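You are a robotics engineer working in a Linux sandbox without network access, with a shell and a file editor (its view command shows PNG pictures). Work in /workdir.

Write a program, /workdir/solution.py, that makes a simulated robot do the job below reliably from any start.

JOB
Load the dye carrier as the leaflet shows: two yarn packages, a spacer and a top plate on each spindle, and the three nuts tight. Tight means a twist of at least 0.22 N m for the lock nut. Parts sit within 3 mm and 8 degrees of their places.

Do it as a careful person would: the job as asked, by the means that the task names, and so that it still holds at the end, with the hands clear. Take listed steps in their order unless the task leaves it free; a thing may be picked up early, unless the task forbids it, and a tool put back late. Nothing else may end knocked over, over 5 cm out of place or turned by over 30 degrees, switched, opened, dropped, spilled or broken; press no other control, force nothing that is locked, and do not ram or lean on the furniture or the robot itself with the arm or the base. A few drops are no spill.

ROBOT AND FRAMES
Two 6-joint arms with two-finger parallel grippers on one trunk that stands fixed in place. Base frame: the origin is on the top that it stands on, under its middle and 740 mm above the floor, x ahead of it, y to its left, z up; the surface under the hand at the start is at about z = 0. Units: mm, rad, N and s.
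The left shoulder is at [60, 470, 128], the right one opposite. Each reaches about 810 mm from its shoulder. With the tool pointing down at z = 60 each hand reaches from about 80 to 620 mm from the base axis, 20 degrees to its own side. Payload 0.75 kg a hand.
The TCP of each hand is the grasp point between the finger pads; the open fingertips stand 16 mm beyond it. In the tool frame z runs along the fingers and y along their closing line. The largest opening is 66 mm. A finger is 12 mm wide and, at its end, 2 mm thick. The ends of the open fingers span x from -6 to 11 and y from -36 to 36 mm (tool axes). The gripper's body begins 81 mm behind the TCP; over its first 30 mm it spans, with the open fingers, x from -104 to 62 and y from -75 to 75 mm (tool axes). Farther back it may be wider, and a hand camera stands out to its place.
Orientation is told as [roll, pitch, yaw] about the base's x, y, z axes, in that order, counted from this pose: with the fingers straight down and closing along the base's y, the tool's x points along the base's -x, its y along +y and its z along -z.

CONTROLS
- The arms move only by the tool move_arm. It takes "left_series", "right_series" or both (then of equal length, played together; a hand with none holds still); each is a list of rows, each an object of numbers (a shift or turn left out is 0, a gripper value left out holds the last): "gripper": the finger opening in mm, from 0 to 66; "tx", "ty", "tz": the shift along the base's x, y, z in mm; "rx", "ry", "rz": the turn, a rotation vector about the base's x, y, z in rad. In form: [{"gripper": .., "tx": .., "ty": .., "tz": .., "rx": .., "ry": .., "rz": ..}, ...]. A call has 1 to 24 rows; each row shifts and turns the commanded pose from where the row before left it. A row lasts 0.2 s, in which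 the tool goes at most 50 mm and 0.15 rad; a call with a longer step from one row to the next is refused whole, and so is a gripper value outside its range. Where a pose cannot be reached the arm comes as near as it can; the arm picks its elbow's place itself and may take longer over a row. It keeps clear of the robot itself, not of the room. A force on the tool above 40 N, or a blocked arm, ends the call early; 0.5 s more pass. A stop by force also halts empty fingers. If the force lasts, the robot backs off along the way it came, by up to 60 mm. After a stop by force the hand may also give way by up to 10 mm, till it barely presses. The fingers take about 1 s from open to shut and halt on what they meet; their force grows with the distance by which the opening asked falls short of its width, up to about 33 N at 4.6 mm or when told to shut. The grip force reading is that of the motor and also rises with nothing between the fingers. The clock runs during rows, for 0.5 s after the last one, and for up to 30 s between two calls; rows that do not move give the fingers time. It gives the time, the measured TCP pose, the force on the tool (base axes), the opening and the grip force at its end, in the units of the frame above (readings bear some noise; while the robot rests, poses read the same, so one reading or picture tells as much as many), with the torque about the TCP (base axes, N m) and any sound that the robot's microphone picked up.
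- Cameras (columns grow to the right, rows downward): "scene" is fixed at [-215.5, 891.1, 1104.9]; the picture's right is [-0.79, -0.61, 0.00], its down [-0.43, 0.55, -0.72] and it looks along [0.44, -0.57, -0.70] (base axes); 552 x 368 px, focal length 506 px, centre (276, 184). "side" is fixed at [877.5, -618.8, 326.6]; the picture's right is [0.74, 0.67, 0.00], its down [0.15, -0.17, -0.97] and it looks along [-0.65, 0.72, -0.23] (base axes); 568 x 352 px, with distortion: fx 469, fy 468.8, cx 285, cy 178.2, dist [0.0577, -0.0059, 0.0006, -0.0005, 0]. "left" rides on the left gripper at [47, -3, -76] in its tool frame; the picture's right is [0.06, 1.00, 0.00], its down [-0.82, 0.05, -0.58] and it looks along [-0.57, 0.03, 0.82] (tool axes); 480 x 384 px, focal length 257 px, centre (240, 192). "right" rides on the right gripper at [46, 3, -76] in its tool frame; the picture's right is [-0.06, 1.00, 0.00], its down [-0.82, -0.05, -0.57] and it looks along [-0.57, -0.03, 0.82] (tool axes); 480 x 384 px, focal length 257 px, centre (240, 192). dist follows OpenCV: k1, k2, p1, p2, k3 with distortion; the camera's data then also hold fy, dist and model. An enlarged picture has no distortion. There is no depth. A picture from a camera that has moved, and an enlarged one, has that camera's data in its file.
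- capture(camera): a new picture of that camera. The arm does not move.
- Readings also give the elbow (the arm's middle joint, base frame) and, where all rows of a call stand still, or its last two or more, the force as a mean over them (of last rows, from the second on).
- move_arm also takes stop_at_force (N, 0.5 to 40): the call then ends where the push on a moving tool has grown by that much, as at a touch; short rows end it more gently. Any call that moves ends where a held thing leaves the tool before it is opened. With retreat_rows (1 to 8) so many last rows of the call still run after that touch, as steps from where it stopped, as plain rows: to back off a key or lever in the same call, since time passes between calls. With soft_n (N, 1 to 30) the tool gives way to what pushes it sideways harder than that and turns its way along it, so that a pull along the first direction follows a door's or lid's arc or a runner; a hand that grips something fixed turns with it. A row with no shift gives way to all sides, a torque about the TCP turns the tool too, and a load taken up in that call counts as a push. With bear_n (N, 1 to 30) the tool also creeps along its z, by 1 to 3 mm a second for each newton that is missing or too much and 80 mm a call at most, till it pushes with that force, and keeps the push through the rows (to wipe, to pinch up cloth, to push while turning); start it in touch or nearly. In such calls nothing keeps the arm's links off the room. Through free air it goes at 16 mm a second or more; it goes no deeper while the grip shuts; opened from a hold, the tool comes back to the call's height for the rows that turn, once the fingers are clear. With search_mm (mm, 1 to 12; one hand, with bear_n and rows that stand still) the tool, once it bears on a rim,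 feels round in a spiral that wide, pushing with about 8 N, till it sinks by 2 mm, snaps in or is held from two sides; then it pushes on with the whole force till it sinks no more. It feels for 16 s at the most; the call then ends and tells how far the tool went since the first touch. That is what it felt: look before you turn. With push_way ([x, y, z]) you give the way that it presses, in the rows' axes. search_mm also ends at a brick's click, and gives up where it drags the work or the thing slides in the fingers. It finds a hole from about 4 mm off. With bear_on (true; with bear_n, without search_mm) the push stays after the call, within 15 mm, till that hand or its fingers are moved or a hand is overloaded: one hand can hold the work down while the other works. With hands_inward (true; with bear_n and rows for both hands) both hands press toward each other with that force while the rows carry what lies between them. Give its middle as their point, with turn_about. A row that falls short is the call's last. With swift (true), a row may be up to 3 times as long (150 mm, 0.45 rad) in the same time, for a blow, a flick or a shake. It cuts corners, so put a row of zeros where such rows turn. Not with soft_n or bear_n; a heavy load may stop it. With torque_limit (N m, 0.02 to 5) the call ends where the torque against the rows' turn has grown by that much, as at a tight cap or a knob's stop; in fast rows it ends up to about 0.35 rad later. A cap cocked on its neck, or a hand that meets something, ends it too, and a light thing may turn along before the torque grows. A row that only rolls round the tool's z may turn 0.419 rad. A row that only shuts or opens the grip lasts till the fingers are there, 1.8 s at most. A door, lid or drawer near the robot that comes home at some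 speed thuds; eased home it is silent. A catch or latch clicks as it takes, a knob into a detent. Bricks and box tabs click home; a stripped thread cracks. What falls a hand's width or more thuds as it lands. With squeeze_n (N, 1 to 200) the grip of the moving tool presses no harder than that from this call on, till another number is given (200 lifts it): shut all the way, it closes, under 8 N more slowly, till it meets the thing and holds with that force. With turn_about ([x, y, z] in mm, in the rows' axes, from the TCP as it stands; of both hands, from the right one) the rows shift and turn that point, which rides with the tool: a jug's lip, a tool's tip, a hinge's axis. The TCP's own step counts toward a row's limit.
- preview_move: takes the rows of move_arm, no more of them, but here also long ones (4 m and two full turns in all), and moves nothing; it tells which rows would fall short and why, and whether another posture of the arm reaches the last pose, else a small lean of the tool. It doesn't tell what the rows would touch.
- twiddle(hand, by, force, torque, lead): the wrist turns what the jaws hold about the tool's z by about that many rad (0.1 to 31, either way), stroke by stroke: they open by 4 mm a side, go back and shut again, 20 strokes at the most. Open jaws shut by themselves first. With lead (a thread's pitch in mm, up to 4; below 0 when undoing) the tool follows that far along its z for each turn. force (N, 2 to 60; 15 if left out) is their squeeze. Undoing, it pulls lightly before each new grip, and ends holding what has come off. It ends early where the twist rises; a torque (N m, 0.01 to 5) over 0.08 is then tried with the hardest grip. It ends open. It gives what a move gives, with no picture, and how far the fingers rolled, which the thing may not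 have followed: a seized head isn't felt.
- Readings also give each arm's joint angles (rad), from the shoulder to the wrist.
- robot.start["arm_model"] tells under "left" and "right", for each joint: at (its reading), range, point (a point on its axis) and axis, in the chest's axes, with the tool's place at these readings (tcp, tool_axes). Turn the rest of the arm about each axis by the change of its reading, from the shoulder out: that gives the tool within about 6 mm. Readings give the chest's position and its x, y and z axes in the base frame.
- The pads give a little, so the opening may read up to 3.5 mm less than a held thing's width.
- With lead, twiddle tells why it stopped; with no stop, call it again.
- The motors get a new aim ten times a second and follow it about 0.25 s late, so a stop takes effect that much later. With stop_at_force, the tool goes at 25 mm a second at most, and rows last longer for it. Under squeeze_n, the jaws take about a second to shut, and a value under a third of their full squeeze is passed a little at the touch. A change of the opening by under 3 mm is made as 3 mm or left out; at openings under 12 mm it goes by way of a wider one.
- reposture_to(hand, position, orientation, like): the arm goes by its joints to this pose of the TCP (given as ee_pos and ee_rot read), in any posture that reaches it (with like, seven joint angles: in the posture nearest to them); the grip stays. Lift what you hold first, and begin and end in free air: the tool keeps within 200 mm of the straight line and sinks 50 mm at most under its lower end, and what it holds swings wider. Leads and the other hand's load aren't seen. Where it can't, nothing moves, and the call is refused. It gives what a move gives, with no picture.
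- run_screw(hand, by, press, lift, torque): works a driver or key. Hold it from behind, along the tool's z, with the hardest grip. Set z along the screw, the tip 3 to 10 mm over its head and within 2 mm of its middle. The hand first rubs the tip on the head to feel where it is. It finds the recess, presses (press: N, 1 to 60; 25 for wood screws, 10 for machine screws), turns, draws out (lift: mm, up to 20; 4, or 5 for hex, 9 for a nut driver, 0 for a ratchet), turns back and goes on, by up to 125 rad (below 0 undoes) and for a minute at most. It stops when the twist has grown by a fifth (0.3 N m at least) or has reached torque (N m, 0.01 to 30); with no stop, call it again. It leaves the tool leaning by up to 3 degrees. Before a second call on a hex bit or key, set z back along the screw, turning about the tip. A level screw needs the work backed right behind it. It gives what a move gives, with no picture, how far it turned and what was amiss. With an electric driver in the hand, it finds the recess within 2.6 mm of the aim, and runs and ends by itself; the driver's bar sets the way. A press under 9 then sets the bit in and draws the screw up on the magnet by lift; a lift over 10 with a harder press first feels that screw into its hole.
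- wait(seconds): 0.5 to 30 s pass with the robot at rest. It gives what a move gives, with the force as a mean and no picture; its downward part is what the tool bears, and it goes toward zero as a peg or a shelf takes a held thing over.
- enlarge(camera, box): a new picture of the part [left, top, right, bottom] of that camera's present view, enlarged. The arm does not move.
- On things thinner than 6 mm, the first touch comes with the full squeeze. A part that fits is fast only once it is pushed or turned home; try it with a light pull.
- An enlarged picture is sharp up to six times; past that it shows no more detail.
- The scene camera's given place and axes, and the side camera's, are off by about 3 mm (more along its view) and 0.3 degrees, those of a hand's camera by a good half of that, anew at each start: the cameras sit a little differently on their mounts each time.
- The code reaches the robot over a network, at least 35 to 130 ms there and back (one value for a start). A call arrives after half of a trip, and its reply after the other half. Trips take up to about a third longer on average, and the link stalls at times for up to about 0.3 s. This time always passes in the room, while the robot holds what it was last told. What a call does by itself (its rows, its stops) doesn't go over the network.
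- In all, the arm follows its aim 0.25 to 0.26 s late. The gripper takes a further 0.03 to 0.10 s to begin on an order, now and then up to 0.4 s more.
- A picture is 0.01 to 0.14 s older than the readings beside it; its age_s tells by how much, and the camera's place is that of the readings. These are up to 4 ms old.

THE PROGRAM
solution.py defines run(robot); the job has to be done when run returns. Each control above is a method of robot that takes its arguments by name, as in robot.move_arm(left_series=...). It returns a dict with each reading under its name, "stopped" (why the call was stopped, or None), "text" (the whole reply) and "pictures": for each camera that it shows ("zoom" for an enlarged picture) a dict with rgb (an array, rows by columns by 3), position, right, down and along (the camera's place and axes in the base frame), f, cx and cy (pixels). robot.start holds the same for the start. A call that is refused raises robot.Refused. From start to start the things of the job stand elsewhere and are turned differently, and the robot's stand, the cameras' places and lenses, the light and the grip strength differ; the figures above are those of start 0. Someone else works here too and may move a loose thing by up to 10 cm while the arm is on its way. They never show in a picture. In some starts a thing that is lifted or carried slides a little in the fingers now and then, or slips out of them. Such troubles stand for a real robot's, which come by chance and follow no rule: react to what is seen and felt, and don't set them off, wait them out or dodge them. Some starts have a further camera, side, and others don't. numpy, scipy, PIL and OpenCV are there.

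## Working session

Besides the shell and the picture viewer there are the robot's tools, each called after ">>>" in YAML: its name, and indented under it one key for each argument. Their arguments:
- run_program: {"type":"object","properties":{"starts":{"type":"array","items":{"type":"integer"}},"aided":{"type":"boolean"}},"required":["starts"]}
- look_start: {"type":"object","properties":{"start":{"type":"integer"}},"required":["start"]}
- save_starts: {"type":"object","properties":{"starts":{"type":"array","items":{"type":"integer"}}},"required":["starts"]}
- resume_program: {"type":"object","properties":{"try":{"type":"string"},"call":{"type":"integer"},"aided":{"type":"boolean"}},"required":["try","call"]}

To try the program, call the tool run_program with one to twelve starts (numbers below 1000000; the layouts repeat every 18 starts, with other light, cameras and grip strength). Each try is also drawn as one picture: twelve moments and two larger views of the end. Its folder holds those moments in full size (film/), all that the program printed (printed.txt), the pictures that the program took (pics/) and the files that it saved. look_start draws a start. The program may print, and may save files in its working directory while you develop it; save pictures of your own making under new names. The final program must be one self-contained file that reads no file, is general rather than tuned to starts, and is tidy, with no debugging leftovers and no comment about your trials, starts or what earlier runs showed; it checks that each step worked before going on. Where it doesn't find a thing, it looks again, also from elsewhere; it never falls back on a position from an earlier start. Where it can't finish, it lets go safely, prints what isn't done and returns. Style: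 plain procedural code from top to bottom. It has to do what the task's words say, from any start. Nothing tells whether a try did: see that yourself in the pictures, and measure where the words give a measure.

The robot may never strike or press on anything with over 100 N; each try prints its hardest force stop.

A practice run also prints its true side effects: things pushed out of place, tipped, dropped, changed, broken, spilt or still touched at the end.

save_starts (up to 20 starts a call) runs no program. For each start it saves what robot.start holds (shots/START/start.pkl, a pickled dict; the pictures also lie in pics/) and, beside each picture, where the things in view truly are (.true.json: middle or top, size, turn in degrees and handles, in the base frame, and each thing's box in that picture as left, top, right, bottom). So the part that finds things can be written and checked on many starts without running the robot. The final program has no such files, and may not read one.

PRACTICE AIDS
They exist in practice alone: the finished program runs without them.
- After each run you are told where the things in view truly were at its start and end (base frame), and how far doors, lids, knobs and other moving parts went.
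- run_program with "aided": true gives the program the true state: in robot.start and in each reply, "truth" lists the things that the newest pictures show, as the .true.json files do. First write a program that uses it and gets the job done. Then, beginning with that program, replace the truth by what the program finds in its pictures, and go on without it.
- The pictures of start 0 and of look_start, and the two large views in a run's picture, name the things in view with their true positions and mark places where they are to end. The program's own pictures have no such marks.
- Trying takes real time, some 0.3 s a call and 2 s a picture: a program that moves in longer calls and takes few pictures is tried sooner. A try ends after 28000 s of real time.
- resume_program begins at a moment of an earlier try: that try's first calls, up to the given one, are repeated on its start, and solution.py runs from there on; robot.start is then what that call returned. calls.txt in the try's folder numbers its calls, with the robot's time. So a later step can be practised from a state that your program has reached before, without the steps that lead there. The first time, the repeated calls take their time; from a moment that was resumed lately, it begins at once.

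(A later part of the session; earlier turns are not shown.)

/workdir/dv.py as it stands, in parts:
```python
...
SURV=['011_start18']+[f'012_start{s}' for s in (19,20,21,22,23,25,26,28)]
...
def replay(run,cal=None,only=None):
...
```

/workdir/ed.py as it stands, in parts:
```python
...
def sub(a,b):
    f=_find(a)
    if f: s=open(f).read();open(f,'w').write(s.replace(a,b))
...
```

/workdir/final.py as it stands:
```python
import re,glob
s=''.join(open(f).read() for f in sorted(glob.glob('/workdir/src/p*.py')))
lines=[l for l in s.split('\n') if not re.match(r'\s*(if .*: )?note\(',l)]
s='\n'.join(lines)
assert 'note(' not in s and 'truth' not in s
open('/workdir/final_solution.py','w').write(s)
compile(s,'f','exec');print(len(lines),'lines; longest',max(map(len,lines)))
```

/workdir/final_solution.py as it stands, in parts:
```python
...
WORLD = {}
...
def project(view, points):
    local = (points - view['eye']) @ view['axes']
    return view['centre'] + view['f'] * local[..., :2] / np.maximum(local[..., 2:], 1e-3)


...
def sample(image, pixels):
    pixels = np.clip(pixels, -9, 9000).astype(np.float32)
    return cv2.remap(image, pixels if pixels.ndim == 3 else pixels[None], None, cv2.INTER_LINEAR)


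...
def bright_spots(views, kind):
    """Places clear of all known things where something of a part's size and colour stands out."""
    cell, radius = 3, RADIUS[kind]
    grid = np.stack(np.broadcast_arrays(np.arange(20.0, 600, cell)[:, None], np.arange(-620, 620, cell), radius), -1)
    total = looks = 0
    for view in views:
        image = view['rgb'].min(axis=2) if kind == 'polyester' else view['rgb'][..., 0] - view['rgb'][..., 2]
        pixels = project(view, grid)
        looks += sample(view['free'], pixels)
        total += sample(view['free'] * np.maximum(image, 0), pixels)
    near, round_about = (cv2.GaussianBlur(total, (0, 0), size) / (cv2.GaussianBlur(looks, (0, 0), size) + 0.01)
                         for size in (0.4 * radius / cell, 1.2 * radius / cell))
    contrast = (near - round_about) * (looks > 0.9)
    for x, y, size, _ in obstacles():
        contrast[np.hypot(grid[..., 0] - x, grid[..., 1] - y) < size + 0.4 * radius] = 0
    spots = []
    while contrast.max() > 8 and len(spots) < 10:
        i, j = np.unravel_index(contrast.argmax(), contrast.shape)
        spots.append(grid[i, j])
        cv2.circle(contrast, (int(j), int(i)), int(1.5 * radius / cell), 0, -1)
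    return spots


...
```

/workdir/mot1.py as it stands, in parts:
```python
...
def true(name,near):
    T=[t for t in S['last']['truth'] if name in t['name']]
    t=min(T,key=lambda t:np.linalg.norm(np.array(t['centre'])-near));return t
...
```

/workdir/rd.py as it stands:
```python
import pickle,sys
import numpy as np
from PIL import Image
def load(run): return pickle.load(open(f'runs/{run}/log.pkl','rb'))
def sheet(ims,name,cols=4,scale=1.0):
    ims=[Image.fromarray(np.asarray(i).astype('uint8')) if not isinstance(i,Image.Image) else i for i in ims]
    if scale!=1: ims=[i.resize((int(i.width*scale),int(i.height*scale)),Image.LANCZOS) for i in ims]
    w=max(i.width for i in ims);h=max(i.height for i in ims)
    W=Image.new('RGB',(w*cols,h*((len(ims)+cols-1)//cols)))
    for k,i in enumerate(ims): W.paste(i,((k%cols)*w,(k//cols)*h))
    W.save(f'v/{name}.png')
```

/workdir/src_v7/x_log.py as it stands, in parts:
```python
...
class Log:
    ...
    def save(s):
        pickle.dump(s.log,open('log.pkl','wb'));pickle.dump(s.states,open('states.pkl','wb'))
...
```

```bash
cd /workdir; cat src/p6_nuts.py src/p7_run.py
```

```text
# ---------------------------------------------------------------- tightening the nuts
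# Where the hand can stand upright over a nut, the wrist rolls right round. Farther out the hand has
# to lean; it then swings about the nut's axis in shorter strokes, so that the pads need not slip.

NUT_HOME = 175
FULL_ROLL = 2.9
PULL_STEP = 0.035
FREE_TWIST = 0.14
AIMED_TWIST = 0.36
LEAST_TWIST = 0.26


def turning_pose(plan, swing):
    """The joint vector with the nut's knurl between the pads and the hand swung round by `swing`, or None."""
    index, tilt, heading = plan['index'], plan['tilt'], plan['heading']
    if plan['span'] < FULL_ROLL:
        tilt, heading = np.arcsin(np.sin(tilt) / np.cos(swing)), heading + swing
    axes = tool_axes(heading, tilt)
    knurl = np.r_[WORLD['spindles'][index], WORLD['stacks'][index]['nut'] - 5]
    q = inverse(plan['hand'], knurl - 6 * axes[:, 2], axes)
    return q if q is None or plan['span'] < FULL_ROLL else np.r_[q[:5], -swing]


def plan_turning(index):
    """The most upright way to turn a nut, or None."""
    cylinders, fingers = obstacles(), finger_points(OPENING['nut'])
    cylinders = cylinders[np.hypot(*(cylinders[:, :2] - WORLD['spindles'][index]).T) > 1]
    best = (np.inf, None)
    for tilt in np.radians([0, 1.5, 3, *range(6, 38, 2)]):
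        span = FULL_ROLL if tilt < 0.06 else np.arctan(0.33 / np.sin(tilt))
        for hand in HANDS:
            for heading in np.radians(np.arange(0, 360 if tilt else 1, 10)):
                plan = {'hand': hand, 'index': index, 'tilt': tilt, 'heading': heading, 'span': span}
                way = [turning_pose(plan, swing) for swing in np.linspace(-span, span, 9)]
                cost = 100 * tilt + 0.5 * max(posture_cost(hand, q) for q in way)
                if cost < best[0]:
                    cost += 200 * max(0.45 - min(elbow_bend(hand, q) for q in way), 0)
                if (cost < best[0] and np.abs(np.diff(way, axis=0)).max() < 1
                        and all(clearance(hand, q, cylinders, fingers) > 10 for q in way)):
                    best = (cost, plan)
    return best[1]


def measure_nut(view, index):
    """Find the carrier and how high the nut stands on its spindle. False if either isn't seen."""
    if not track_carrier(view):
        return False
    stack = WORLD['stacks'][index]
    top = np.r_[WORLD['spindles'][index], stack['nut']]
    fit = max((fit_part([view], 'nut', top, UP, 0.4, rise, 0.003) for rise in (1.5, 5)), key=lambda fit: fit['quality'])
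    if not confirmed(view, fit, 0.2):
        return False
    stack['nut'] = fit['top'][2]
    return True


def reach_nut(robot, plan):
    """Bring the open fingers down round the nut, swung back for a stroke."""
    hand = plan['hand']
    if not travel(robot, hand, raised(hand, turning_pose(plan, plan['span']), 245)):
        return False
    set_fingers(robot, hand, 66)
    for back, step in ((24, 30), (0, 9)):
        seen = measure_nut(look(robot, hand), plan['index'])
        q = turning_pose(plan, plan['span'])
        if not seen or q is None:
            return False
        tcp, axes = forward(hand, q)[:2]
        glide(robot, hand, tcp - back * axes[:, 2], axes, step)
    plan.update(trim=np.zeros(6), swing=plan['span'])
    return True


def roll_wrist(robot, plan, q, opening, **options):
    """Roll the tool to the last angle of q; given an opening, first set the fingers and ease the arm toward q.

    Rolling shakes the joints out of their friction, so the command makes up for the sag alone.
    """
    hand = plan['hand']
    arm, goal = ARM[hand], reading_for(hand, q)
    neutral, command, rows = command_for(hand, goal, np.zeros(6)), arm['command'], []
    if opening is not None:
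        command = np.r_[(neutral + plan['trim'])[:5], command[5]]
        rows = [{'gripper': opening}] + rows_between(forward(hand, arm['command']), forward(hand, command))
    angle = neutral[5] - command[5]
    count = int(abs(angle) / 0.41) + 1
    spin = forward(hand, command)[1][:, 2] * angle / count
    rows += [dict(zip(('rx', 'ry', 'rz'), spin.tolist()))] * count
    reply = take_readings(robot.move_arm(**{hand + '_series': rows}, **options))
    if opening and abs(angle) > 2:
        plan['trim'] = np.clip(plan['trim'] + 0.5 * (goal - arm['joints']), -DEAD_BAND, DEAD_BAND)
    return finish_move(robot, hand, reply, np.r_[command[:5], neutral[5]], np.zeros(6))


def stroke(robot, plan, swing, opening, **options):
    """Set the fingers and turn the hand about the nut as far as `swing`. False if it is stopped on the way."""
    hand = plan['hand']
    path = [turning_pose(plan, angle) for angle in joint_line(plan['swing'], swing, 0.12)]
    if any(q is None for q in path):
        return False
    if plan['span'] == FULL_ROLL:
        arrived = roll_wrist(robot, plan, path[-1], opening, **options)
        swing = -true_joints(hand)[5]
    else:
        arrived = follow(robot, hand, path, bool(opening), opening, **options)
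        closing = tool_pose(hand)[1][:, 1]
        swing = wrapped(np.arctan2(-closing[0], closing[1]) - plan['heading'])
    plan['swing'] = np.clip(swing, -plan['span'], plan['span'])
    note('  stroke', swing, nut_offset(plan), twist(hand), ARM[hand]['force'], ARM[hand]['opening'])
    return arrived


def nut_offset(plan):
    """How far the nut is from its place between the pads, along the tool's axes."""
    tcp, axes = tool_pose(plan['hand'])
    knurl = np.r_[WORLD['spindles'][plan['index']], WORLD['stacks'][plan['index']]['nut'] - 5]
    return (knurl - tcp) @ axes - (0, 0, 6)


def centre_on_nut(robot, plan):
    """Look at the nut and make sure that the open fingers stand round it."""
    if not measure_nut(look(robot, plan['hand']), plan['index']):
        return False
    for allowed in ((2.5, 3.5, 5), (3, 4, 5.5), (3.5, 5, 6)):
        q = turning_pose(plan, plan['swing'])
        note('  offset', nut_offset(plan), truth(robot))
        if (np.abs(nut_offset(plan)) < allowed).all():
            return True
        if q is not None and norm(nut_offset(plan)) < 16:
            tcp, axes = forward(plan['hand'], q)[:2]
            glide(robot, plan['hand'], tcp - 14 * axes[:, 2], axes)
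            glide(robot, plan['hand'], tcp, axes, step=7)
    return False


def twist(hand):
    """The torque that the hand puts on the nut: the mean of the reading about z and of the wrist roll's own."""
    torque, along = ARM[hand]['torque'], tool_pose(hand)[1][:, 2]
    return (torque[2] + torque @ along / along[2]) / 2


def grips_nut(hand):
    return abs(ARM[hand]['opening'] - GRIP_WIDTH['nut']) < 2.5


def near_seat(index):
    return WORLD['stacks'][index]['nut'] < NUT_HOME + 3.5


def runs_freely(robot, plan):
    """Grip the nut and turn it by one stroke. False where it resists, as on meeting its seat.

    Near the seat the wrist rolls in short steps, so that the twist is felt before the pads slip.
    """
    step, limit = 2 * np.pi, 0.2
    if near_seat(plan['index']):
        step, limit = (0.3, 0.2) if plan['span'] == FULL_ROLL else (step, 0.12)
    for count, swing in enumerate(joint_line(plan['swing'], -plan['span'], step)):
        if not stroke(robot, plan, swing, None if count else 0, torque_limit=limit) or twist(plan['hand']) > FREE_TWIST:
            return False
    return True


def pull(robot, plan):
    """Grip the nut and turn it a little about its own axis, step by step. Gives the twists that it bore."""
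    hand, twists = plan['hand'], []
    arm = ARM[hand]
    set_fingers(robot, hand, 0)
    while len(twists) < 8 and max(twists, default=0) < AIMED_TWIST and grips_nut(hand):
        tcp, axes = forward(hand, arm['command'])[:2]
        command = inverse(hand, tcp, about_z(-PULL_STEP) @ axes, arm['command'])
        if command is None:
            break
        reply = take_readings(robot.move_arm(**{hand + '_series': [{'rz': -PULL_STEP}]}))
        if not finish_move(robot, hand, reply, command, np.zeros(6)):
            break
        twists.append(twist(hand))
        plan['swing'] -= PULL_STEP
    note('  twists', np.array(twists), arm['force'], arm['opening'], nut_offset(plan))
    return twists


def pull_tight(robot, plan):
    """Turn a seated nut on till the pads slip. Gives 'tight', 'seated' or 'loose'.

    The pads bear the most on a flat of the knurl, so the pulls go on over several flats. Between
    pulls the fingers are centred anew, since slipping makes the nut walk in them.
    """
    twists = [0, 0]
    for swing in PULL_STEP * np.array([12, 4, -4, 10, 2, -6]):
        stroke(robot, plan, swing, OPENING['nut'])
        if not centre_on_nut(robot, plan):
            return 'seated'
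        if not near_seat(plan['index']):
            return 'loose'
        twists = sorted(twists + pull(robot, plan))
        WORLD['twists'][plan['index']] = twists[-1]
        if twists[-1] >= AIMED_TWIST:
            return 'tight'
        if twists[-1] < FREE_TWIST:
            return 'loose'
    return 'tight' if twists[-2] >= LEAST_TWIST else 'seated'


def screw_down(robot, plan, state):
    """Run the nut down stroke by stroke and pull it tight. Gives 'tight', 'seated' or 'loose'."""
    for _ in range(int(30 / plan['span']) + 4):
        if state == 'loose' and not centre_on_nut(robot, plan):
            break
        if state == 'seated' or not runs_freely(robot, plan):
            state = pull_tight(robot, plan)
            note('  pulled', state)
            if state != 'loose':
                break
        stroke(robot, plan, plan['span'], OPENING['nut'])
    return state


def tighten(robot, index):
    state = 'loose'
    for _ in range(8):
        plan = plan_turning(index)
        note('TIGHTEN', plan)
        if plan and park(robot, HANDS[plan['hand'] == 'left']) and reach_nut(robot, plan):
            state = screw_down(robot, plan, state)
            let_go(robot, plan['hand'], 'nut', SPINDLE_TIP + 40)
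            if state == 'tight':
                return True
            if measure_nut(look(robot, plan['hand']), index):
                continue
        survey_again(robot)
    return False


# ---------------------------------------------------------------- the job

def do_job(robot):
    """Load the parts in the leaflet's order, then tighten the nuts. Stops at a part that can't be loaded."""
    if not first_survey(robot):
        return
    for kind in ORDER:
        for index in range(3):
            if not load_part(robot, kind, index):
                return
    for index in range(3):
        WORLD['tight'][index] = tighten(robot, index)


def report():
    undone = [f'{missing(kind)} x {kind} not loaded' for kind in ORDER if missing(kind)]
    if not all(WORLD['tight']):
        undone.append(f"{WORLD['tight'].count(False)} x nut not tightened")
    if undone:
        print('Not done:', ', '.join(undone))
    else:
        print('The carrier is loaded. The nuts are tight at {:.2f}, {:.2f} and {:.2f} N m.'.format(*WORLD['twists']))


def run(robot):
    WORLD.update(stacks=[{}, {}, {}], loose=[], clutter=[], bare=[], rims=np.zeros((0, 4)), spindles=None,
                 carrier_seen=False, surveys=0, twists=[0, 0, 0], tight=[False, False, False])
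    for hand in HANDS:
        set_up_arm(robot.start, hand)
    try:
        do_job(robot)
    except robot.Refused as refusal:
        print('The robot refused a move:', refusal)
        for hand in HANDS:
            empty_hand(robot, hand)
    for hand in HANDS:
        park(robot, hand)
    report()
```

```bash
cd /workdir; grep -h 'toppled?' runs/03[01]_*/notes.txt | awk '{print}' | sed 's/\[/ /g; s/\]/ /g' | awk '$5>0.24{print $4,$5,$6,$7,$8}' | sort -k3,3n | uniq | head -80; ls shots | head -30; python3 - <<'E'
import json,glob
mx={}
for f in sorted(glob.glob('/workdir/shots/*/pics/*scene.true.json')):
    d=json.load(open(f))
    th=d if isinstance(d,list) else d.get('things',d)
    xs=[(t.get('middle') or t.get('top'))[0] for t in th if 'carrier' not in t['name']]
    print(f.split('/')[3],round(min(xs)),round(max(xs)),set(t['name'] for t in th))
E
```

```text
cotton 0.36 132.42 210.53 28.04
nut 0.26 134.61 226.39 23.66
cotton 0.43 137.5 300.07 28.66
cotton 0.41 149.87 292.48 26.48
cotton 0.41 155.52 346.01 26.52
cotton 0.41 155.78 352.04 27.9
cotton 0.27 171.4 275.65 21.41
cotton 0.25 175.46 223.42 20.01
cotton 0.42 186.13 316.18 28.43
cotton 0.41 186.39 316.2 28.46
cotton 0.40 209.72 90.96 26.58
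cotton 0.41 267.36 103.45 25.96
cotton 0.39 267.55 102.57 25.31
cotton 0.42 267.75 103.52 26.64
cotton 0.40 267.96 103.52 27.
cotton 0.50 289.39 329.29 32.76
nut 0.48 291.11 -100.12 21.2
nut 0.43 291.72 -100.48 21.93
polyester 0.43 292.13 128.76 28.37
polyester 0.47 292.18 128.67 27.84
polyester 0.49 292.18 128.3 27.9
polyester 0.47 292.32 128.57 28.25
polyester 0.47 292.36 128.49 28.35
polyester 0.45 292.42 128.64 28.63
cotton 0.29 330.51 339.21 29.34
cotton 0.33 448.7 160.4 27.28
cotton 0.32 449.19 160.34 27.1
cotton 0.31 449.51 160.42 27.03
cotton 0.32 449.81 160.12 26.5
cotton 0.32 449.84 160.38 26.89
cotton 0.33 466.42 103.13 26.75
nut 0.30 488.07 100.54 16.86
polyester 0.37 527.83 253.97 29.8
polyester 0.44 527.87 251.79 25.87
polyester 0.45 528.21 251.76 24.5
cotton 0.29 536.79 247.15 30.44
cotton 0.35 537.78 357.87 33.61
cotton 0.33 538.11 358.29 32.84
cotton 0.27 539.44 351.48 37.31
cotton 0.36 540.22 250.58 29.42
cotton 0.37 541.15 250.25 27.14
cotton 0.28 541.7 352.37 35.28
cotton 0.30 542.13 295.9 33.37
cotton 0.30 542.83 246.51 30.28
cotton 0.33 542.86 354.72 35.47
cotton 0.34 544.06 354.61 36.12
cotton 0.27 548.28 385.41 32.73
cotton 0.32 549.02 306.44 36.38
cotton 0.30 549.41 306.34 37.26
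cotton 0.26 550.35 248.45 32.81
cotton 0.25 550.4 382.58 28.98
cotton 0.25 550.61 271.53 31.78
cotton 0.29 551.31 275.13 35.61
cotton 0.29 551.37 277.87 32.23
cotton 0.25 552.81 380.9 32.51
cotton 0.27 553. 384.39 29.58
cotton 0.30 553.28 302.13 34.02
cotton 0.31 556.79 329.46 33.15
cotton 0.32 558.12 328.92 35.12
nut 0.29 560.97 356.99 17.86
nut 0.42 561.03 356.32 14.16
cotton 0.28 566.25 325.36 28.77
cotton 0.27 571.15 355.4 33.66
polyester 0.27 577.79 241.62 21.2
0
1
10
11
12
13
14
15
16
17
2
3
4
5
6
7
72
8
80
86
9Traceback (most recent call last):
  File "<stdin>", line 6, in <module>
TypeError: 'NoneType' object is not subscriptable
```

```bash
cd /workdir; python3 - <<'E'
import json,glob
for s in range(18):
    f=glob.glob(f'/workdir/shots/{s}/pics/*scene.true.json')[0]
    d=json.load(open(f))
    th=d if isinstance(d,list) else d.get('things',d)
    if s==0: print(th[0], [t for t in th if not (t.get('middle') or t.get('top'))][:2])
    P=[(t.get('middle') or t.get('top')) for t in th if (t.get('middle') or t.get('top'))]
    print(s,round(min(p[0] for p in P)),round(max(p[0] for p in P)),round(min(p[1] for p in P)),round(max(p[1] for p in P)))
E
python3 - <<'E'
from PIL import Image
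import glob
W=Image.new('RGB',(368*5,245*4))
for s in range(18):
    f=glob.glob(f'/workdir/shots/{s}/pics/*scene.png')[0]
    W.paste(Image.open(f).resize((368,245)),((s%5)*368,(s//5)*245))
W.save('/workdir/v/layouts.png')
E
```

```text
{'name': 'dye carrier', 'centre': [330.0, 46.0, 90.0], 'size': [188.0, 188.0, 180.0], 'yaw': -82.0, 'tilt': 0, 'foot_top_z': [0.0, 180.0], 'box': [275, 165, 340, 240]} [{'name': 'dye carrier', 'centre': [330.0, 46.0, 90.0], 'size': [188.0, 188.0, 180.0], 'yaw': -82.0, 'tilt': 0, 'foot_top_z': [0.0, 180.0], 'box': [275, 165, 340, 240]}, {'name': 'cotton package', 'centre': [359.0, 390.0, 35.0], 'size': [54.0, 54.0, 60.0], 'yaw': -17.0, 'tilt': 0, 'foot_top_z': [5.0, 65.0], 'box': [209, 270, 232, 298]}]Traceback (most recent call last):
  File "<stdin>", line 8, in <module>
ValueError: min() iterable argument is empty
```

View /workdir/v/layouts.png

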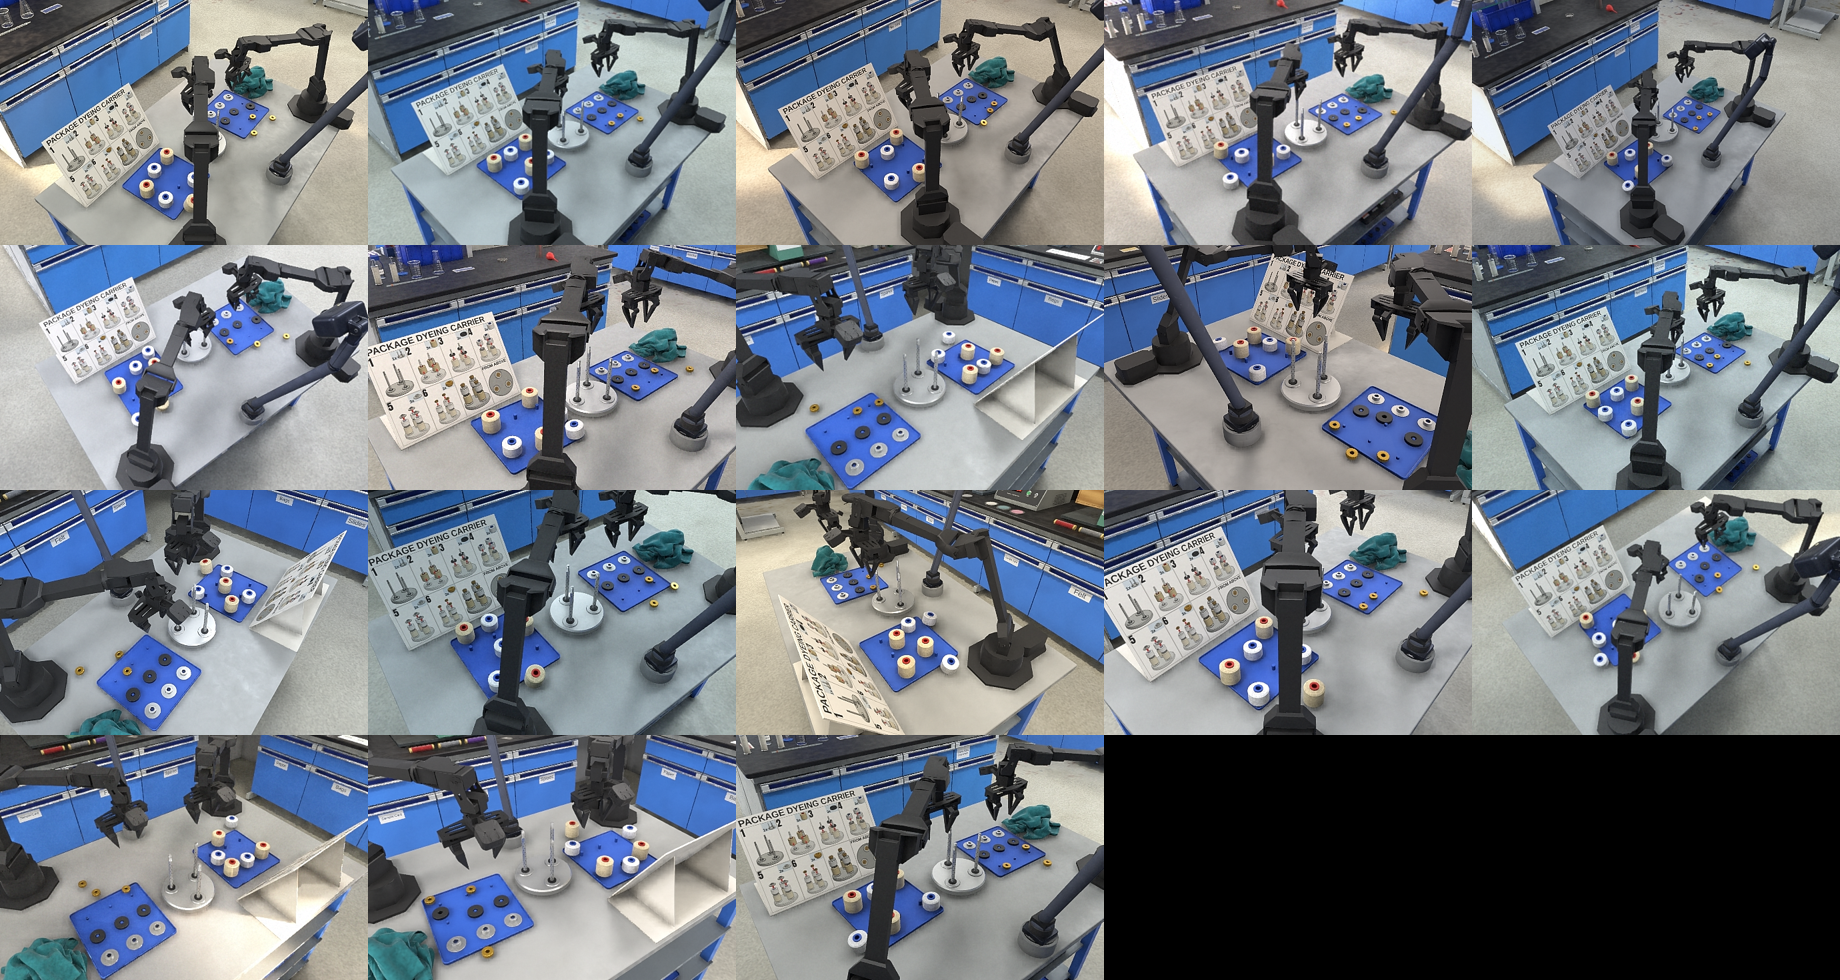

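```bash
cd /workdir; cat ed.py; grep -l map_toppled t_*.py; cat t_ly9.py | head -50; cat dv.py; python3 - <<'E'
import json,glob
for s in range(18):
    f=glob.glob(f'/workdir/shots/{s}/pics/*scene.true.json')[0]
    th=json.load(open(f))
    P=[t['centre'] for t in th]
    print(s,round(min(p[0] for p in P)),round(max(p[0] for p in P)),round(min(p[1] for p in P)),round(max(p[1] for p in P)))
E
```

```text
import glob
def _find(a):
    fs=[f for f in glob.glob('/workdir/src/p*.py') for _ in range(open(f).read().count(a))]
    if len(fs)!=1: print('MISS',len(fs),a[:80]);return None
    return fs[0]
def sub(a,b):
    f=_find(a)
    if f: s=open(f).read();open(f,'w').write(s.replace(a,b))
def between(a,b,new):
    f=_find(a)
    if f: s=open(f).read();i=s.index(a);j=s.index(b,i);open(f,'w').write(s[:i]+new+s[j:])
t_ly5.py
from dv import *
run='030_start6007';L=load(run)
print([(i,len(r['truth'])) for i,(n,k,r) in enumerate(L) if 'truth' in r and n=='capture'][::8])
S=pickle.load(open(f'runs/{run}/states.pkl','rb'));ims=[]
for i in [i for i in S if 218<i<240 and L[i][1]['camera']=='right']:
    v=at(run,i);c=np.array([146,-128,14.]);ims.append(cv2.resize(crop(v['rgb'],project(v,c),60),None,fx=3.2,fy=3.2,interpolation=cv2.INTER_CUBIC).clip(0,255))
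ims+=[raw(run,i) for i in (98,101,106,156,161,214,265,270,376,435)]
sheet(ims,'r30',cols=4)
print(L[162][2]['text'][:600])
import pickle,time,sys,glob
import numpy as np
from rd import load,sheet
src=''.join(open(f'/workdir/src/{f}').read() for f in sorted(__import__('os').listdir('/workdir/src')) if f.startswith('p'))
note=lambda *a:print(*a) if VERB else None
VERB=0
exec(compile(src,'all','exec'),globals())
np.set_printoptions(suppress=True,linewidth=200,precision=2)
NAMES={'cotton':'cotton','spacer':'spacer','polyester':'polyester','plate':'top plate','nut':'nut'}
SURV=['011_start18']+[f'012_start{s}' for s in (19,20,21,22,23,25,26,28)]
SURV2=[f'013_start{s}' for s in (20,21,22,28)]
def replay(run,cal=None,only=None):
    L=load(run);st=L[0][2];views=[]
    for h in HANDS:
        set_up_arm(st,h)
        if cal: ARM[h].update(cal[h])
    WORLD.update(stacks=[{},{},{}],loose=[],spindles=None,clutter=[],bare=[],rims=np.zeros((0,4)),surveys=0)
    truth=st.get('truth')
    for i,(n,k,r) in enumerate(L):
        if 'left_joint angles' in r: take_readings(r)
        truth=r.get('truth',truth)
        if only is not None and i not in only: continue
        for c,p in r.get('pictures',{}).items():
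            h=k.get('camera',c)
            if h in HANDS:
                v=make_view(h,p);v['call']=i;v['truth']=truth;v['opening']=ARM[h]['opening'];views.append(v)
    return views
def alltruth(views):
    d={}
    for v in views:
        for t in v['truth'] or []: d[(t['name'],tuple(t['centre']))]=t
    return list(d.values())
def tops(T,kind): return np.array([np.array(t['centre'])+[0,0,HEIGHT[kind]/2] for t in T if NAMES[kind] in t['name']])
def overlay(v,shape,place,frame,im=None,s=1,col=(0,255,0)):
    if im is None: im=cv2.resize(v['rgb'],None,fx=s,fy=s,interpolation=cv2.INTER_CUBIC).clip(0,255).astype(np.uint8)
    P,_=outline(shape,(v['eye']-place)@frame)
    for u in (project(v,P@frame.T+place)+.5)*s-.5:
        if abs(u).max()<5000: cv2.circle(im,tuple(int(x) for x in np.round(u*16)),12,col,-1,cv2.LINE_AA,4)
    return im
def crop(im,u,h):
    return cv2.getRectSubPix(im,(2*h,2*h),(float(u[0]),float(u[1])))
import copy
def at(run,i,cache={}):
    """restore ARM/WORLD at capture i (or enlarge following) and give the view"""
    if run not in cache: cache[run]=(load(run),pickle.load(open(f'runs/{run}/states.pkl','rb')))
    L,S=cache[run];j=max(k for k in S if k<=i);a,w=copy.deepcopy(S[j])
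    ARM.clear();ARM.update(a);WORLD.clear();WORLD.update(w);WORLD['stacks']=[s if isinstance(s,dict) else {k:SEATED_TOP[k] for k in s} for s in WORLD['stacks']]
    n,k,r=L[i];v=make_view(k['camera'],list(r['pictures'].values())[0]);v['call']=i
    v['truth']=r.get('truth');return v
def raw(run,i,cache={}):
    if run not in cache: cache[run]=load(run)
    return list(cache[run][i][2]['pictures'].values())[0]['rgb']Traceback (most recent call last):
  File "<stdin>", line 5, in <module>
TypeError: string indices must be integers, not 'str'
```

```bash
cd /workdir; cat t_ly5.py; python3 - <<'E'
import json,glob
for s in range(18):
    f=glob.glob(f'/workdir/shots/{s}/pics/*scene.true.json')[0]
    d=json.load(open(f)); th=d if isinstance(d,list) else d['things']
    P=[t['centre'] for t in th]
    print(s,round(min(p[0] for p in P)),round(max(p[0] for p in P)),round(min(p[1] for p in P)),round(max(p[1] for p in P)))
E
```

```text
from dv import *
import dv
for run in sys.argv[1:]:
    L=load(run);S=pickle.load(open(f'runs/{run}/states.pkl','rb'))
    idx=[i for i in S if L[i][1]['camera'] in HANDS][-12:]
    V=[at(run,i) for i in idx];T=alltruth(V);print(run)
    WORLD['clutter']=[c for c in WORLD['clutter'] if c[2]==15]
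    set_carrier(*find_carrier(V,WORLD['carrier'][1])[:2])
    map_loose_parts(V,[sight_parts(v) for v in V])
    for kind in TOPPLED_LEANS: map_toppled_parts(V,kind)
    def near(p):
        c=p['top']-HEIGHT[p['kind']]/2*p['axis'];t=min(T,key=lambda t:norm(c-t['centre']))
        return p['kind'],c,'lean',round(np.degrees(np.arccos(p['axis'][2]))),'head',round(np.degrees(np.arctan2(*p['axis'][1::-1]))),round(p['quality'],2),round(p['in_sight'],2),'|',t['name'],t['tilt'],t['yaw'],round(norm(c-t['centre']),1)
    pickle.dump((ARM,WORLD),open(f'v/{run}.pkl','wb'))
    for p in list(WORLD['loose']):
        print('  loose',*near(p))
        if toppled(p):
            t0=time.time();c,h,_,g,hd=plan_righting([p]);print('     plan',c,h,g,hd,time.time()-t0)
            if h:
                keep=list(WORLD['loose']);WORLD['loose']=[o for o in keep if o is not p];ARM[h]['held']=g
                ARM[h]['joints']=inverse(h,*pose_over_part(g,p,hd,LIFT))-ARM[h]['offsets']
                t0=time.time();r=plan_rest(h);print('     rest',r and (r[0],r[1][:,2],r[1]@g['axis'],inverse(h,*r)),time.time()-t0)
                WORLD['loose']=keep;ARM[h]['held']=None
0 172 422 -295 390
1 166 417 -290 391
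2 204 427 -243 458
3 181 441 -383 458
4 164 386 -340 399
5 196 486 -399 387
6 204 425 -355 427
7 192 467 -390 283
8 141 385 -337 403
9 197 480 -359 380
10 130 428 -337 383
11 172 438 -321 413
12 94 367 -346 402
13 119 417 -321 404
14 219 488 -433 403
15 174 492 -346 390
16 90 428 -356 407
17 217 471 -341 405
```

```bash
cd /workdir; python3 - <<'E'
import json,glob
for s in range(18):
    f=glob.glob(f'/workdir/shots/{s}/pics/*scene.true.json')[0]
    d=json.load(open(f)); th=d if isinstance(d,list) else d['things']
    c=[t['centre'] for t in th if 'carrier' in t['name']]
    P=[t['centre'] for t in th if 'package' in t['name']];Q=[t['centre'] for t in th if 'package' not in t['name']]
    print(s,c,round(max(p[0] for p in P)),round(max(p[0] for p in Q)))
E
cat > t_leaf.py <<'E'
from dv import *
ims=[]
for run in SURV:
    V=replay(run,only=range(0,45))
    grid=np.stack(np.broadcast_arrays(np.arange(700,200,-2.)[:,None],np.arange(560,-40,-2.),0),-1)
    tot=0;n=0
    st=[]
    for v in V:
        if v['hand']!='left': continue
        px=project(v,grid);fr=sample(v['free'],px);st.append(np.where(fr[...,None]>.9,sample(v['rgb'],px),np.nan))
    im=np.nan_to_num(np.nanmedian(st,axis=0)).astype(np.uint8)
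    for x in (450,500,550): im[(700-x)//2,::3]=(255,0,0)
    cv2.putText(im,str(int(run.split('start')[1])%18),(5,20),0,.7,(255,255,0),2)
    ims.append(im)
sheet(ims,'leaf',cols=5)
E
PYTHONPATH=$PYTHONPATH:/workdir python3 t_leaf.py 2>&1 | tail -3
```

```text
0 [[330.0, 46.0, 90.0]] 403 422
1 [[324.0, 47.0, 90.0]] 400 417
2 [[302.0, 82.0, 90.0]] 424 427
3 [[328.0, 51.0, 90.0]] 441 417
4 [[329.0, -19.0, 90.0]] 386 367
5 [[412.0, -5.0, 90.0]] 486 467
6 [[319.0, 83.0, 90.0]] 425 417
7 [[353.0, -46.0, 90.0]] 445 467
8 [[262.0, -9.0, 90.0]] 385 377
9 [[409.0, 0.0, 90.0]] 480 467
10 [[325.0, 45.0, 90.0]] 428 417
11 [[314.0, 58.0, 90.0]] 430 438
12 [[198.0, -14.0, 90.0]] 341 367
13 [[366.0, 61.0, 90.0]] 395 417
14 [[284.0, -2.0, 90.0]] 488 467
15 [[422.0, -15.0, 90.0]] 445 492
16 [[246.0, -9.0, 90.0]] 379 428
17 [[345.0, -12.0, 90.0]] 429 471
/workdir/t_leaf.py:11: RuntimeWarning: All-NaN slice encountered
  im=np.nan_to_num(np.nanmedian(st,axis=0)).astype(np.uint8)
```

View /workdir/v/leaf.png

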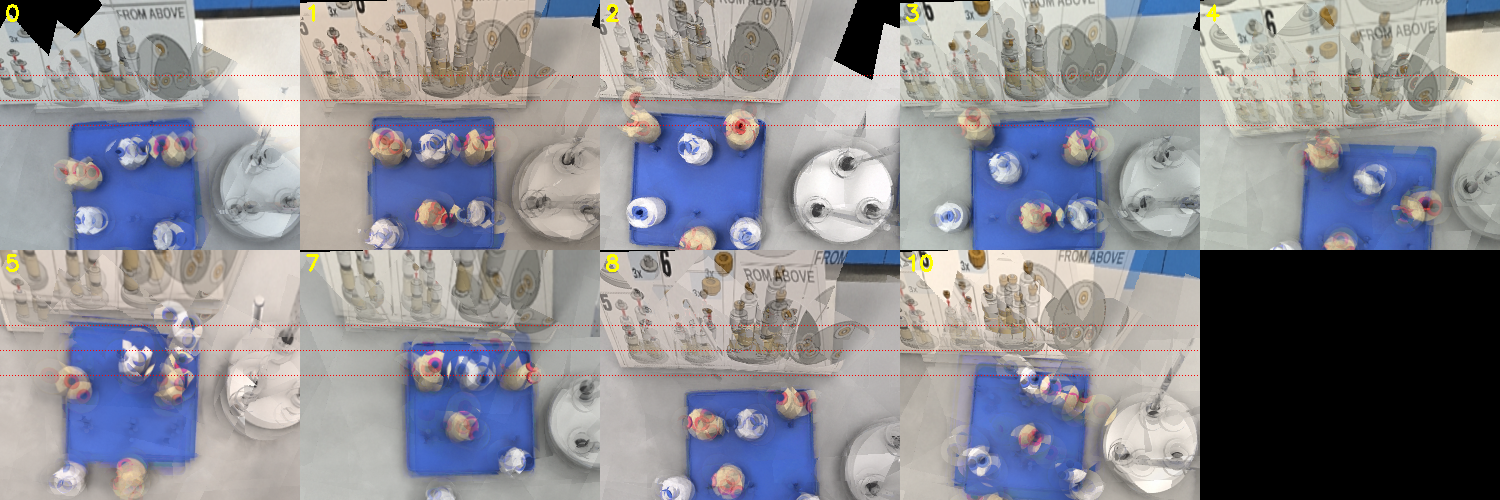

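```bash
cd /workdir; cp -r src src_v8; python3 - <<'E'
from ed import *
sub('''    """Places clear of all known things where something of a part's size and colour stands out."""
''','''    """Places clear of all known things where something of a part's size and colour stands out.

    The search ends at the far rim of the packages' tray, since the leaflet's drawings are behind that.
    """
''')
sub('''    contrast = (near - round_about) * (looks > 0.9)
''','''    far_rim = WORLD['rims'][WORLD['rims'][:, 1] > 150, 0].max(initial=400)
    contrast = (near - round_about) * (looks > 0.9) * (grid[..., 0] < far_rim)
''')
E
ls runs | grep -E '^0(2[0-9]|3)' | tr '\n' ' '; export PYTHONPATH=$PYTHONPATH:/workdir OMP_NUM_THREADS=1 OPENBLAS_NUM_THREADS=1
python3 - <<'E'
import pickle,glob,numpy as np
for f in sorted(glob.glob('/workdir/runs/0[23]*/states.pkl')):
    try:
        S=pickle.load(open(f,'rb'));W=S[max(S)][1];r=W['rims'];print(f.split('/')[3],int(f.split('start')[1].split('/')[0])%18,len(r),round(r[r[:,1]>150,0].max(initial=400)))
    except Exception as e: print(f,e)
E
python3 t_ly5.py $(ls runs | grep 029) 2>&1 | grep -v -e '     plan' -e '     rest' | cut -c1-170 | grep -v 'lean 0 '
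```

```text
020_start33 021_start33 022_start37 022_start41 022_start48 022_start51 023_start56 023_start61 023_start63 023_start67 024_start72 024_start75 024_start76 024_start78 024_start80 024_start86 024_start88 024_start89 026_start1013 026_start118 026_start2025 026_start227 027_start3003 027_start4008 027_start5011 027_start6007 028_start10006 028_start7003 028_start8012 028_start9003 029_start10006 029_start118 029_start3003 029_start6007 030_start6007 031_start118 020_start33 15 480 520
021_start33 15 480 520
022_start37 1 480 472
022_start41 5 480 527
022_start48 12 480 434
022_start51 15 480 518
023_start56 2 480 456
023_start61 7 480 520
023_start63 9 480 520
023_start67 13 480 464
024_start72 0 480 477
024_start75 3 480 472
024_start76 4 480 418
024_start78 6 480 490
024_start80 8 480 419
024_start86 14 480 512
024_start88 16 480 412
024_start89 17 480 504
029_start10006 16 480 412
029_start118 10 480 481
029_start3003 15 480 519
029_start6007 13 480 464
030_start6007 13 480 464
031_start118 10 480 481
029_start10006
  loose cotton [359.92 308.23  38.5 ] lean 22 head -52 0.63 1.0 | cotton package 22 -111.0 5.9
  loose plate [ 330.58 -142.89   17.13] lean 10 head -92 0.6 1.0 | top plate 12 145.0 3.2
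  loose cotton [162.91  87.23  26.77] lean 90 head 60 0.44 0.86 | cotton package 90 150.0 2.5
  loose polyester [192.06 178.11  33.09] lean 90 head -108 0.45 1.0 | polyester package 90 167.0 3.1
029_start118
  loose polyester [263.92 157.66  27.45] lean 29 head -92 0.57 0.85 | polyester package 29 155.0 10.2
  loose plate [ 395.8  -142.06   16.75] lean 9 head -175 0.59 1.0 | top plate 10 180.0 7.0
  loose plate [ 410.47 -103.88   16.18] lean 10 head -89 0.56 0.91 | top plate 11 -81.0 8.0
  loose cotton [158.64 303.98  28.04] lean 90 head 24 0.41 0.81 | cotton package 90 -64.0 12.7
  loose cotton [457.34 130.11  26.96] lean 81 head -83 0.34 0.7 | cotton package 90 -166.0 13.0
029_start3003
  loose cotton [284.39 251.65  35.97] lean 2 head 12 0.47 1.0 | cotton package 2 -37.0 6.7
029_start6007
  loose plate [ 401.21 -238.57   19.64] lean 17 head -120 0.62 0.96 | top plate 18 -61.0 1.8
  loose plate [430.89 -74.29  13.37] lean 18 head 87 0.59 0.99 | top plate 19 170.0 2.4
  loose nut [245.18 -97.33  16.6 ] lean 19 head -84 0.59 0.96 | lock nut 21 10.0 2.5
  loose nut [ 150.75 -122.2     8.41] lean 180 head 68 0.56 1.0 | lock nut 180 -96.0 3.1
  loose cotton [304.42 355.02  33.6 ] lean 90 head -120 0.53 1.0 | cotton package 90 -31.0 3.2
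  loose cotton [238.49  97.53  27.36] lean 85 head -178 0.4 0.85 | cotton package 90 -82.0 1.6
  loose polyester [281.2  147.83  28.08] lean 90 head -60 0.48 0.9 | polyester package 90 -153.0 2.3
  loose nut [293.96 -95.16  16.8 ] lean 50 head -118 0.46 0.93 | lock nut 45 81.0 2.8
```

```bash
cd /workdir; python3 final.py; cp final_solution.py solution.py; cp solution.py solution_v9.py; rm -rf src_v9; cp -r src src_v9; grep -n -E 'note\(|truth|pickle|open\(' solution.py; python3 -m pyflakes solution.py 2>&1 | head; python3 -c "import solution"
```

```text
1815 lines; longest 120
python3.13: No module named pyflakes
```

>>> run_program:
  starts: [20016,30010,40002,50012]

```text
start 20016: the program ran to its end; ended at 1260 s after 861 calls; force stops 0; side effects: none; picture: runs/032_start20016/film.png
truly, at the start (base frame, mm): dye carrier middle [330.0, 46.0, 90.0], turned -82.0 degrees; cotton package middle [359.0, 390.0, 35.0], turned -17.0 degrees; spacer middle [339.0, -132.0, 10.0], turned -89.0 degrees; polyester package middle [275.0, 379.0, 27.0], turned -87.0 degrees; top plate middle [421.0, -131.0, 12.0], turned -89.0 degrees; cotton package middle [187.0, 334.0, 32.0], turned 99.0 degrees; spacer middle [340.0, -212.0, 10.0], turned -89.0 degrees; polyester package middle [399.0, 302.0, 27.0], turned -87.0 degrees; top plate middle [422.0, -211.0, 12.0], turned -89.0 degrees; cotton package middle [403.0, 219.0, 35.0], turned -87.0 degrees; spacer middle [297.0, -295.0, 10.0], turned -120.0 degrees; polyester package middle [244.0, 241.0, 27.0], turned -84.0 degrees; top plate middle [422.0, -291.0, 12.0], turned -89.0 degrees; lock nut middle [248.0, -229.0, 13.0], turned -41.0 degrees; lock nut middle [192.0, -143.0, 8.0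], turned 43.0 degrees; lock nut middle [172.0, -284.0, 8.0], turned 53.0 degrees
truly, at the end (base frame, mm): dye carrier middle [331.0, 47.0, 90.0], turned -82.0 degrees; cotton package middle [295.0, 93.0, 62.0], turned -106.0 degrees; spacer middle [388.0, 56.0, 97.0], turned -114.0 degrees; polyester package middle [295.0, 93.0, 124.0], turned -154.0 degrees; top plate middle [388.0, 55.0, 153.0], turned -29.0 degrees; cotton package middle [308.0, -7.0, 62.0], turned -110.0 degrees; spacer middle [295.0, 93.0, 97.0], turned -32.0 degrees; polyester package middle [388.0, 55.0, 124.0], turned -85.0 degrees; top plate middle [295.0, 93.0, 153.0], turned 79.0 degrees; cotton package middle [388.0, 55.0, 62.0], turned -100.0 degrees; spacer middle [309.0, -6.0, 97.0], turned 57.0 degrees; polyester package middle [308.0, -7.0, 124.0], turned 137.0 degrees; top plate middle [309.0, -7.0, 153.0], turned 49.0 degrees; lock nut middle [388.0, 55.0, 167.0], turned 107.0 degrees; lock nut middle [309.0, -7.0, 167.0], turned -97.0 degrees; lock nut middle [295.0, 93.0, 167.0], turned -104.0 degrees
The carrier is loaded. The nuts are tight at 0.43, 0.37 and 0.42 N m.

start 30010: the program ran to its end; ended at 1252 s after 933 calls; force stops 0; side effects: none; picture: runs/032_start30010/film.png
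truly, at the start (base frame, mm): dye carrier middle [329.0, -19.0, 90.0], turned -2.0 degrees; cotton package middle [386.0, 319.0, 35.0], turned 73.0 degrees; spacer middle [285.0, -180.0, 10.0], turned -90.0 degrees; polyester package middle [207.0, 399.0, 24.0], turned -173.0 degrees; top plate middle [367.0, -180.0, 12.0], turned -90.0 degrees; cotton package middle [218.0, 299.0, 35.0], turned -120.0 degrees; spacer middle [285.0, -260.0, 10.0], turned -90.0 degrees; polyester package middle [339.0, 238.0, 27.0], turned -96.0 degrees; top plate middle [367.0, -260.0, 12.0], turned -90.0 degrees; cotton package middle [289.0, 155.0, 35.0], turned 89.0 degrees; spacer middle [285.0, -340.0, 10.0], turned -90.0 degrees; polyester package middle [164.0, 157.0, 28.0], turned -79.0 degrees; top plate middle [367.0, -340.0, 12.0], turned -90.0 degrees; lock nut middle [189.0, -148.0, 13.0], turned -12.0 degrees; lock nut middle [225.0, -244.0, 13.0], turned -5.0 degrees; lock nut middle [192.0, -310.0, 13.0], turned -31.0 degrees
truly, at the end (base frame, mm): dye carrier middle [328.0, -20.0, 90.0], turned -3.0 degrees; cotton package middle [377.0, -50.0, 62.0], turned -45.0 degrees; spacer middle [377.0, -50.0, 97.0], turned -128.0 degrees; polyester package middle [277.0, -46.0, 124.0], turned -58.0 degrees; top plate middle [377.0, -51.0, 153.0], turned -35.0 degrees; cotton package middle [277.0, -46.0, 62.0], turned -124.0 degrees; spacer middle [277.0, -46.0, 97.0], turned 99.0 degrees; polyester package middle [377.0, -51.0, 124.0], turned 107.0 degrees; top plate middle [331.0, 38.0, 153.0], turned -36.0 degrees; cotton package middle [331.0, 38.0, 62.0], turned 60.0 degrees; spacer middle [331.0, 38.0, 97.0], turned 142.0 degrees; polyester package middle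 [330.0, 38.0, 124.0], turned 115.0 degrees; top plate middle [277.0, -47.0, 153.0], turned 64.0 degrees; lock nut middle [277.0, -46.0, 167.0], turned -100.0 degrees; lock nut middle [331.0, 38.0, 167.0], turned 97.0 degrees; lock nut middle [377.0, -51.0, 167.0], turned 127.0 degrees
The carrier is loaded. The nuts are tight at 0.34, 0.31 and 0.40 N m.

start 40002: the program ran to its end; ended at 1172 s after 870 calls; force stops 0; side effects: none; picture: runs/032_start40002/film.png
truly, at the start (base frame, mm): dye carrier middle [319.0, 83.0, 90.0], turned -3.0 degrees; cotton package middle [401.0, 420.0, 35.0], turned -93.0 degrees; spacer middle [335.0, -80.0, 10.0], turned -90.0 degrees; polyester package middle [281.0, 427.0, 27.0], turned -93.0 degrees; top plate middle [417.0, -80.0, 12.0], turned -90.0 degrees; cotton package middle [241.0, 344.0, 35.0], turned 142.0 degrees; spacer middle [335.0, -160.0, 10.0], turned -90.0 degrees; polyester package middle [221.0, 246.0, 29.0], turned -99.0 degrees; top plate middle [417.0, -160.0, 12.0], turned -90.0 degrees; cotton package middle [425.0, 259.0, 35.0], turned -3.0 degrees; spacer middle [335.0, -240.0, 10.0], turned -90.0 degrees; polyester package middle [304.0, 236.0, 28.0], turned 96.0 degrees; top plate middle [417.0, -240.0, 12.0], turned -90.0 degrees; lock nut middle [253.0, -80.0, 13.0], turned -90.0 degrees; lock nut middle [280.0, -231.0, 13.0], turned 13.0 degrees; lock nut middle [204.0, -355.0, 8.0], turned 55.0 degrees
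truly, at the end (base frame, mm): dye carrier middle [319.0, 84.0, 90.0], turned -3.0 degrees; cotton package middle [322.0, 142.0, 62.0], turned -165.0 degrees; spacer middle [368.0, 52.0, 97.0], turned -107.0 degrees; polyester package middle [322.0, 141.0, 124.0], turned -159.0 degrees; top plate middle [368.0, 52.0, 153.0], turned -98.0 degrees; cotton package middle [268.0, 58.0, 62.0], turned 90.0 degrees; spacer middle [322.0, 142.0, 97.0], turned -79.0 degrees; polyester package middle [368.0, 52.0, 124.0], turned 170.0 degrees; top plate middle [268.0, 57.0, 153.0], turned 41.0 degrees; cotton package middle [369.0, 52.0, 62.0], turned -52.0 degrees; spacer middle [268.0, 57.0, 97.0], turned 20.0 degrees; polyester package middle [268.0, 57.0, 124.0], turned 41.0 degrees; top plate middle [322.0, 141.0, 153.0], turned 73.0 degrees; lock nut middle [368.0, 53.0, 167.0], turned -156.0 degrees; lock nut middle [322.0, 142.0, 167.0], turned -163.0 degrees; lock nut middle [268.0, 57.0, 167.0], turned -131.0 degrees
The carrier is loaded. The nuts are tight at 0.38, 0.36 and 0.37 N m.

start 50012: the program ran to its end; ended at 1284 s after 890 calls; force stops 1, the hardest at 40 N; side effects: none; picture: runs/032_start50012/film.png
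truly, at the start (base frame, mm): dye carrier middle [262.0, -9.0, 90.0], turned -90.0 degrees; cotton package middle [338.0, 351.0, 35.0], turned -87.0 degrees; spacer middle [290.0, -177.0, 10.0], turned -88.0 degrees; polyester package middle [215.0, 403.0, 25.0], turned 142.0 degrees; top plate middle [372.0, -174.0, 12.0], turned -88.0 degrees; cotton package middle [239.0, 306.0, 35.0], turned 144.0 degrees; spacer middle [312.0, -238.0, 10.0], turned 94.0 degrees; polyester package middle [343.0, 268.0, 27.0], turned -87.0 degrees; top plate middle [374.0, -254.0, 12.0], turned -88.0 degrees; cotton package middle [385.0, 189.0, 35.0], turned 160.0 degrees; spacer middle [295.0, -337.0, 10.0], turned -88.0 degrees; polyester package middle [189.0, 158.0, 28.0], turned 92.0 degrees; top plate middle [377.0, -334.0, 12.0], turned -88.0 degrees; lock nut middle [185.0, -164.0, 13.0], turned -141.0 degrees; lock nut middle [141.0, -253.0, 8.0], turned -78.0 degrees; lock nut middle [184.0, -314.0, 13.0], turned 137.0 degrees
truly, at the end (base frame, mm): dye carrier middle [263.0, -9.0, 90.0], turned -90.0 degrees; cotton package middle [234.0, 41.0, 62.0], turned -108.0 degrees; spacer middle [321.0, -9.0, 97.0], turned -98.0 degrees; polyester package middle [233.0, -59.0, 124.0], turned -117.0 degrees; top plate middle [321.0, -9.0, 153.0], turned -107.0 degrees; cotton package middle [321.0, -9.0, 62.0], turned 118.0 degrees; spacer middle [234.0, -59.0, 97.0], turned -143.0 degrees; polyester package middle [321.0, -9.0, 124.0], turned -91.0 degrees; top plate middle [234.0, 41.0, 153.0], turned 79.0 degrees; cotton package middle [234.0, -59.0, 62.0], turned 119.0 degrees; spacer middle [234.0, 41.0, 97.0], turned 163.0 degrees; polyester package middle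 [234.0, 41.0, 124.0], turned -169.0 degrees; top plate middle [234.0, -59.0, 153.0], turned 72.0 degrees; lock nut middle [321.0, -9.0, 167.0], turned 117.0 degrees; lock nut middle [234.0, -59.0, 167.0], turned 160.0 degrees; lock nut middle [234.0, 41.0, 167.0], turned 22.0 degrees
The carrier is loaded. The nuts are tight at 0.37, 0.37 and 0.43 N m.
```

```bash
cd /workdir; cat t_end.py; ls runs/032_start50012; head -5 runs/032_start50012/calls.txt
```

```text
import json,glob,os,re
import numpy as np
from PIL import Image,ImageDraw
from rd import sheet
ims=[]
for run in sorted(glob.glob('runs/02[678]_*')):
    C=[l.split() for l in open(run+'/calls.txt')]; C=[(int(c[0]),float(c[1]),c[3]) for c in C]
    code=''.join({'move_arm':'m','reposture_to':'r','wait':'w','capture':'c','enlarge':'z'}[c[2]] for c in C)
    lastz=code.rfind('z')
    cut=[C[i][0] for i in range(1,lastz) if code[i:i+2]=='mr' and C[i+1][1]-C[i][1]<1.0]
    surveys=[m.start() for m in re.finditer(r'(r{1,3}wc){5,}',code)]
    picks=[m.start() for m in re.finditer(r'rm?wcmwcm+',code[:lastz])]
    print(run[5:],'last zoom',lastz,'cut short',cut,'surveys at',surveys,'picks',len(picks))
    im=Image.open(sorted(glob.glob(run+'/film/*.png'))[-1]).convert('RGB'); ImageDraw.Draw(im).text((4,4),run[9:],fill='red'); ims.append(im)
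sheet(ims,'ends',cols=4,scale=0.75)
calls.txt
film
film.png
pics
printed.txt
solution.py
1 1.1 s wait
2 1.1 s capture
3 2.3 s wait
4 2.4 s capture
5 4.5 s reposture_to
```

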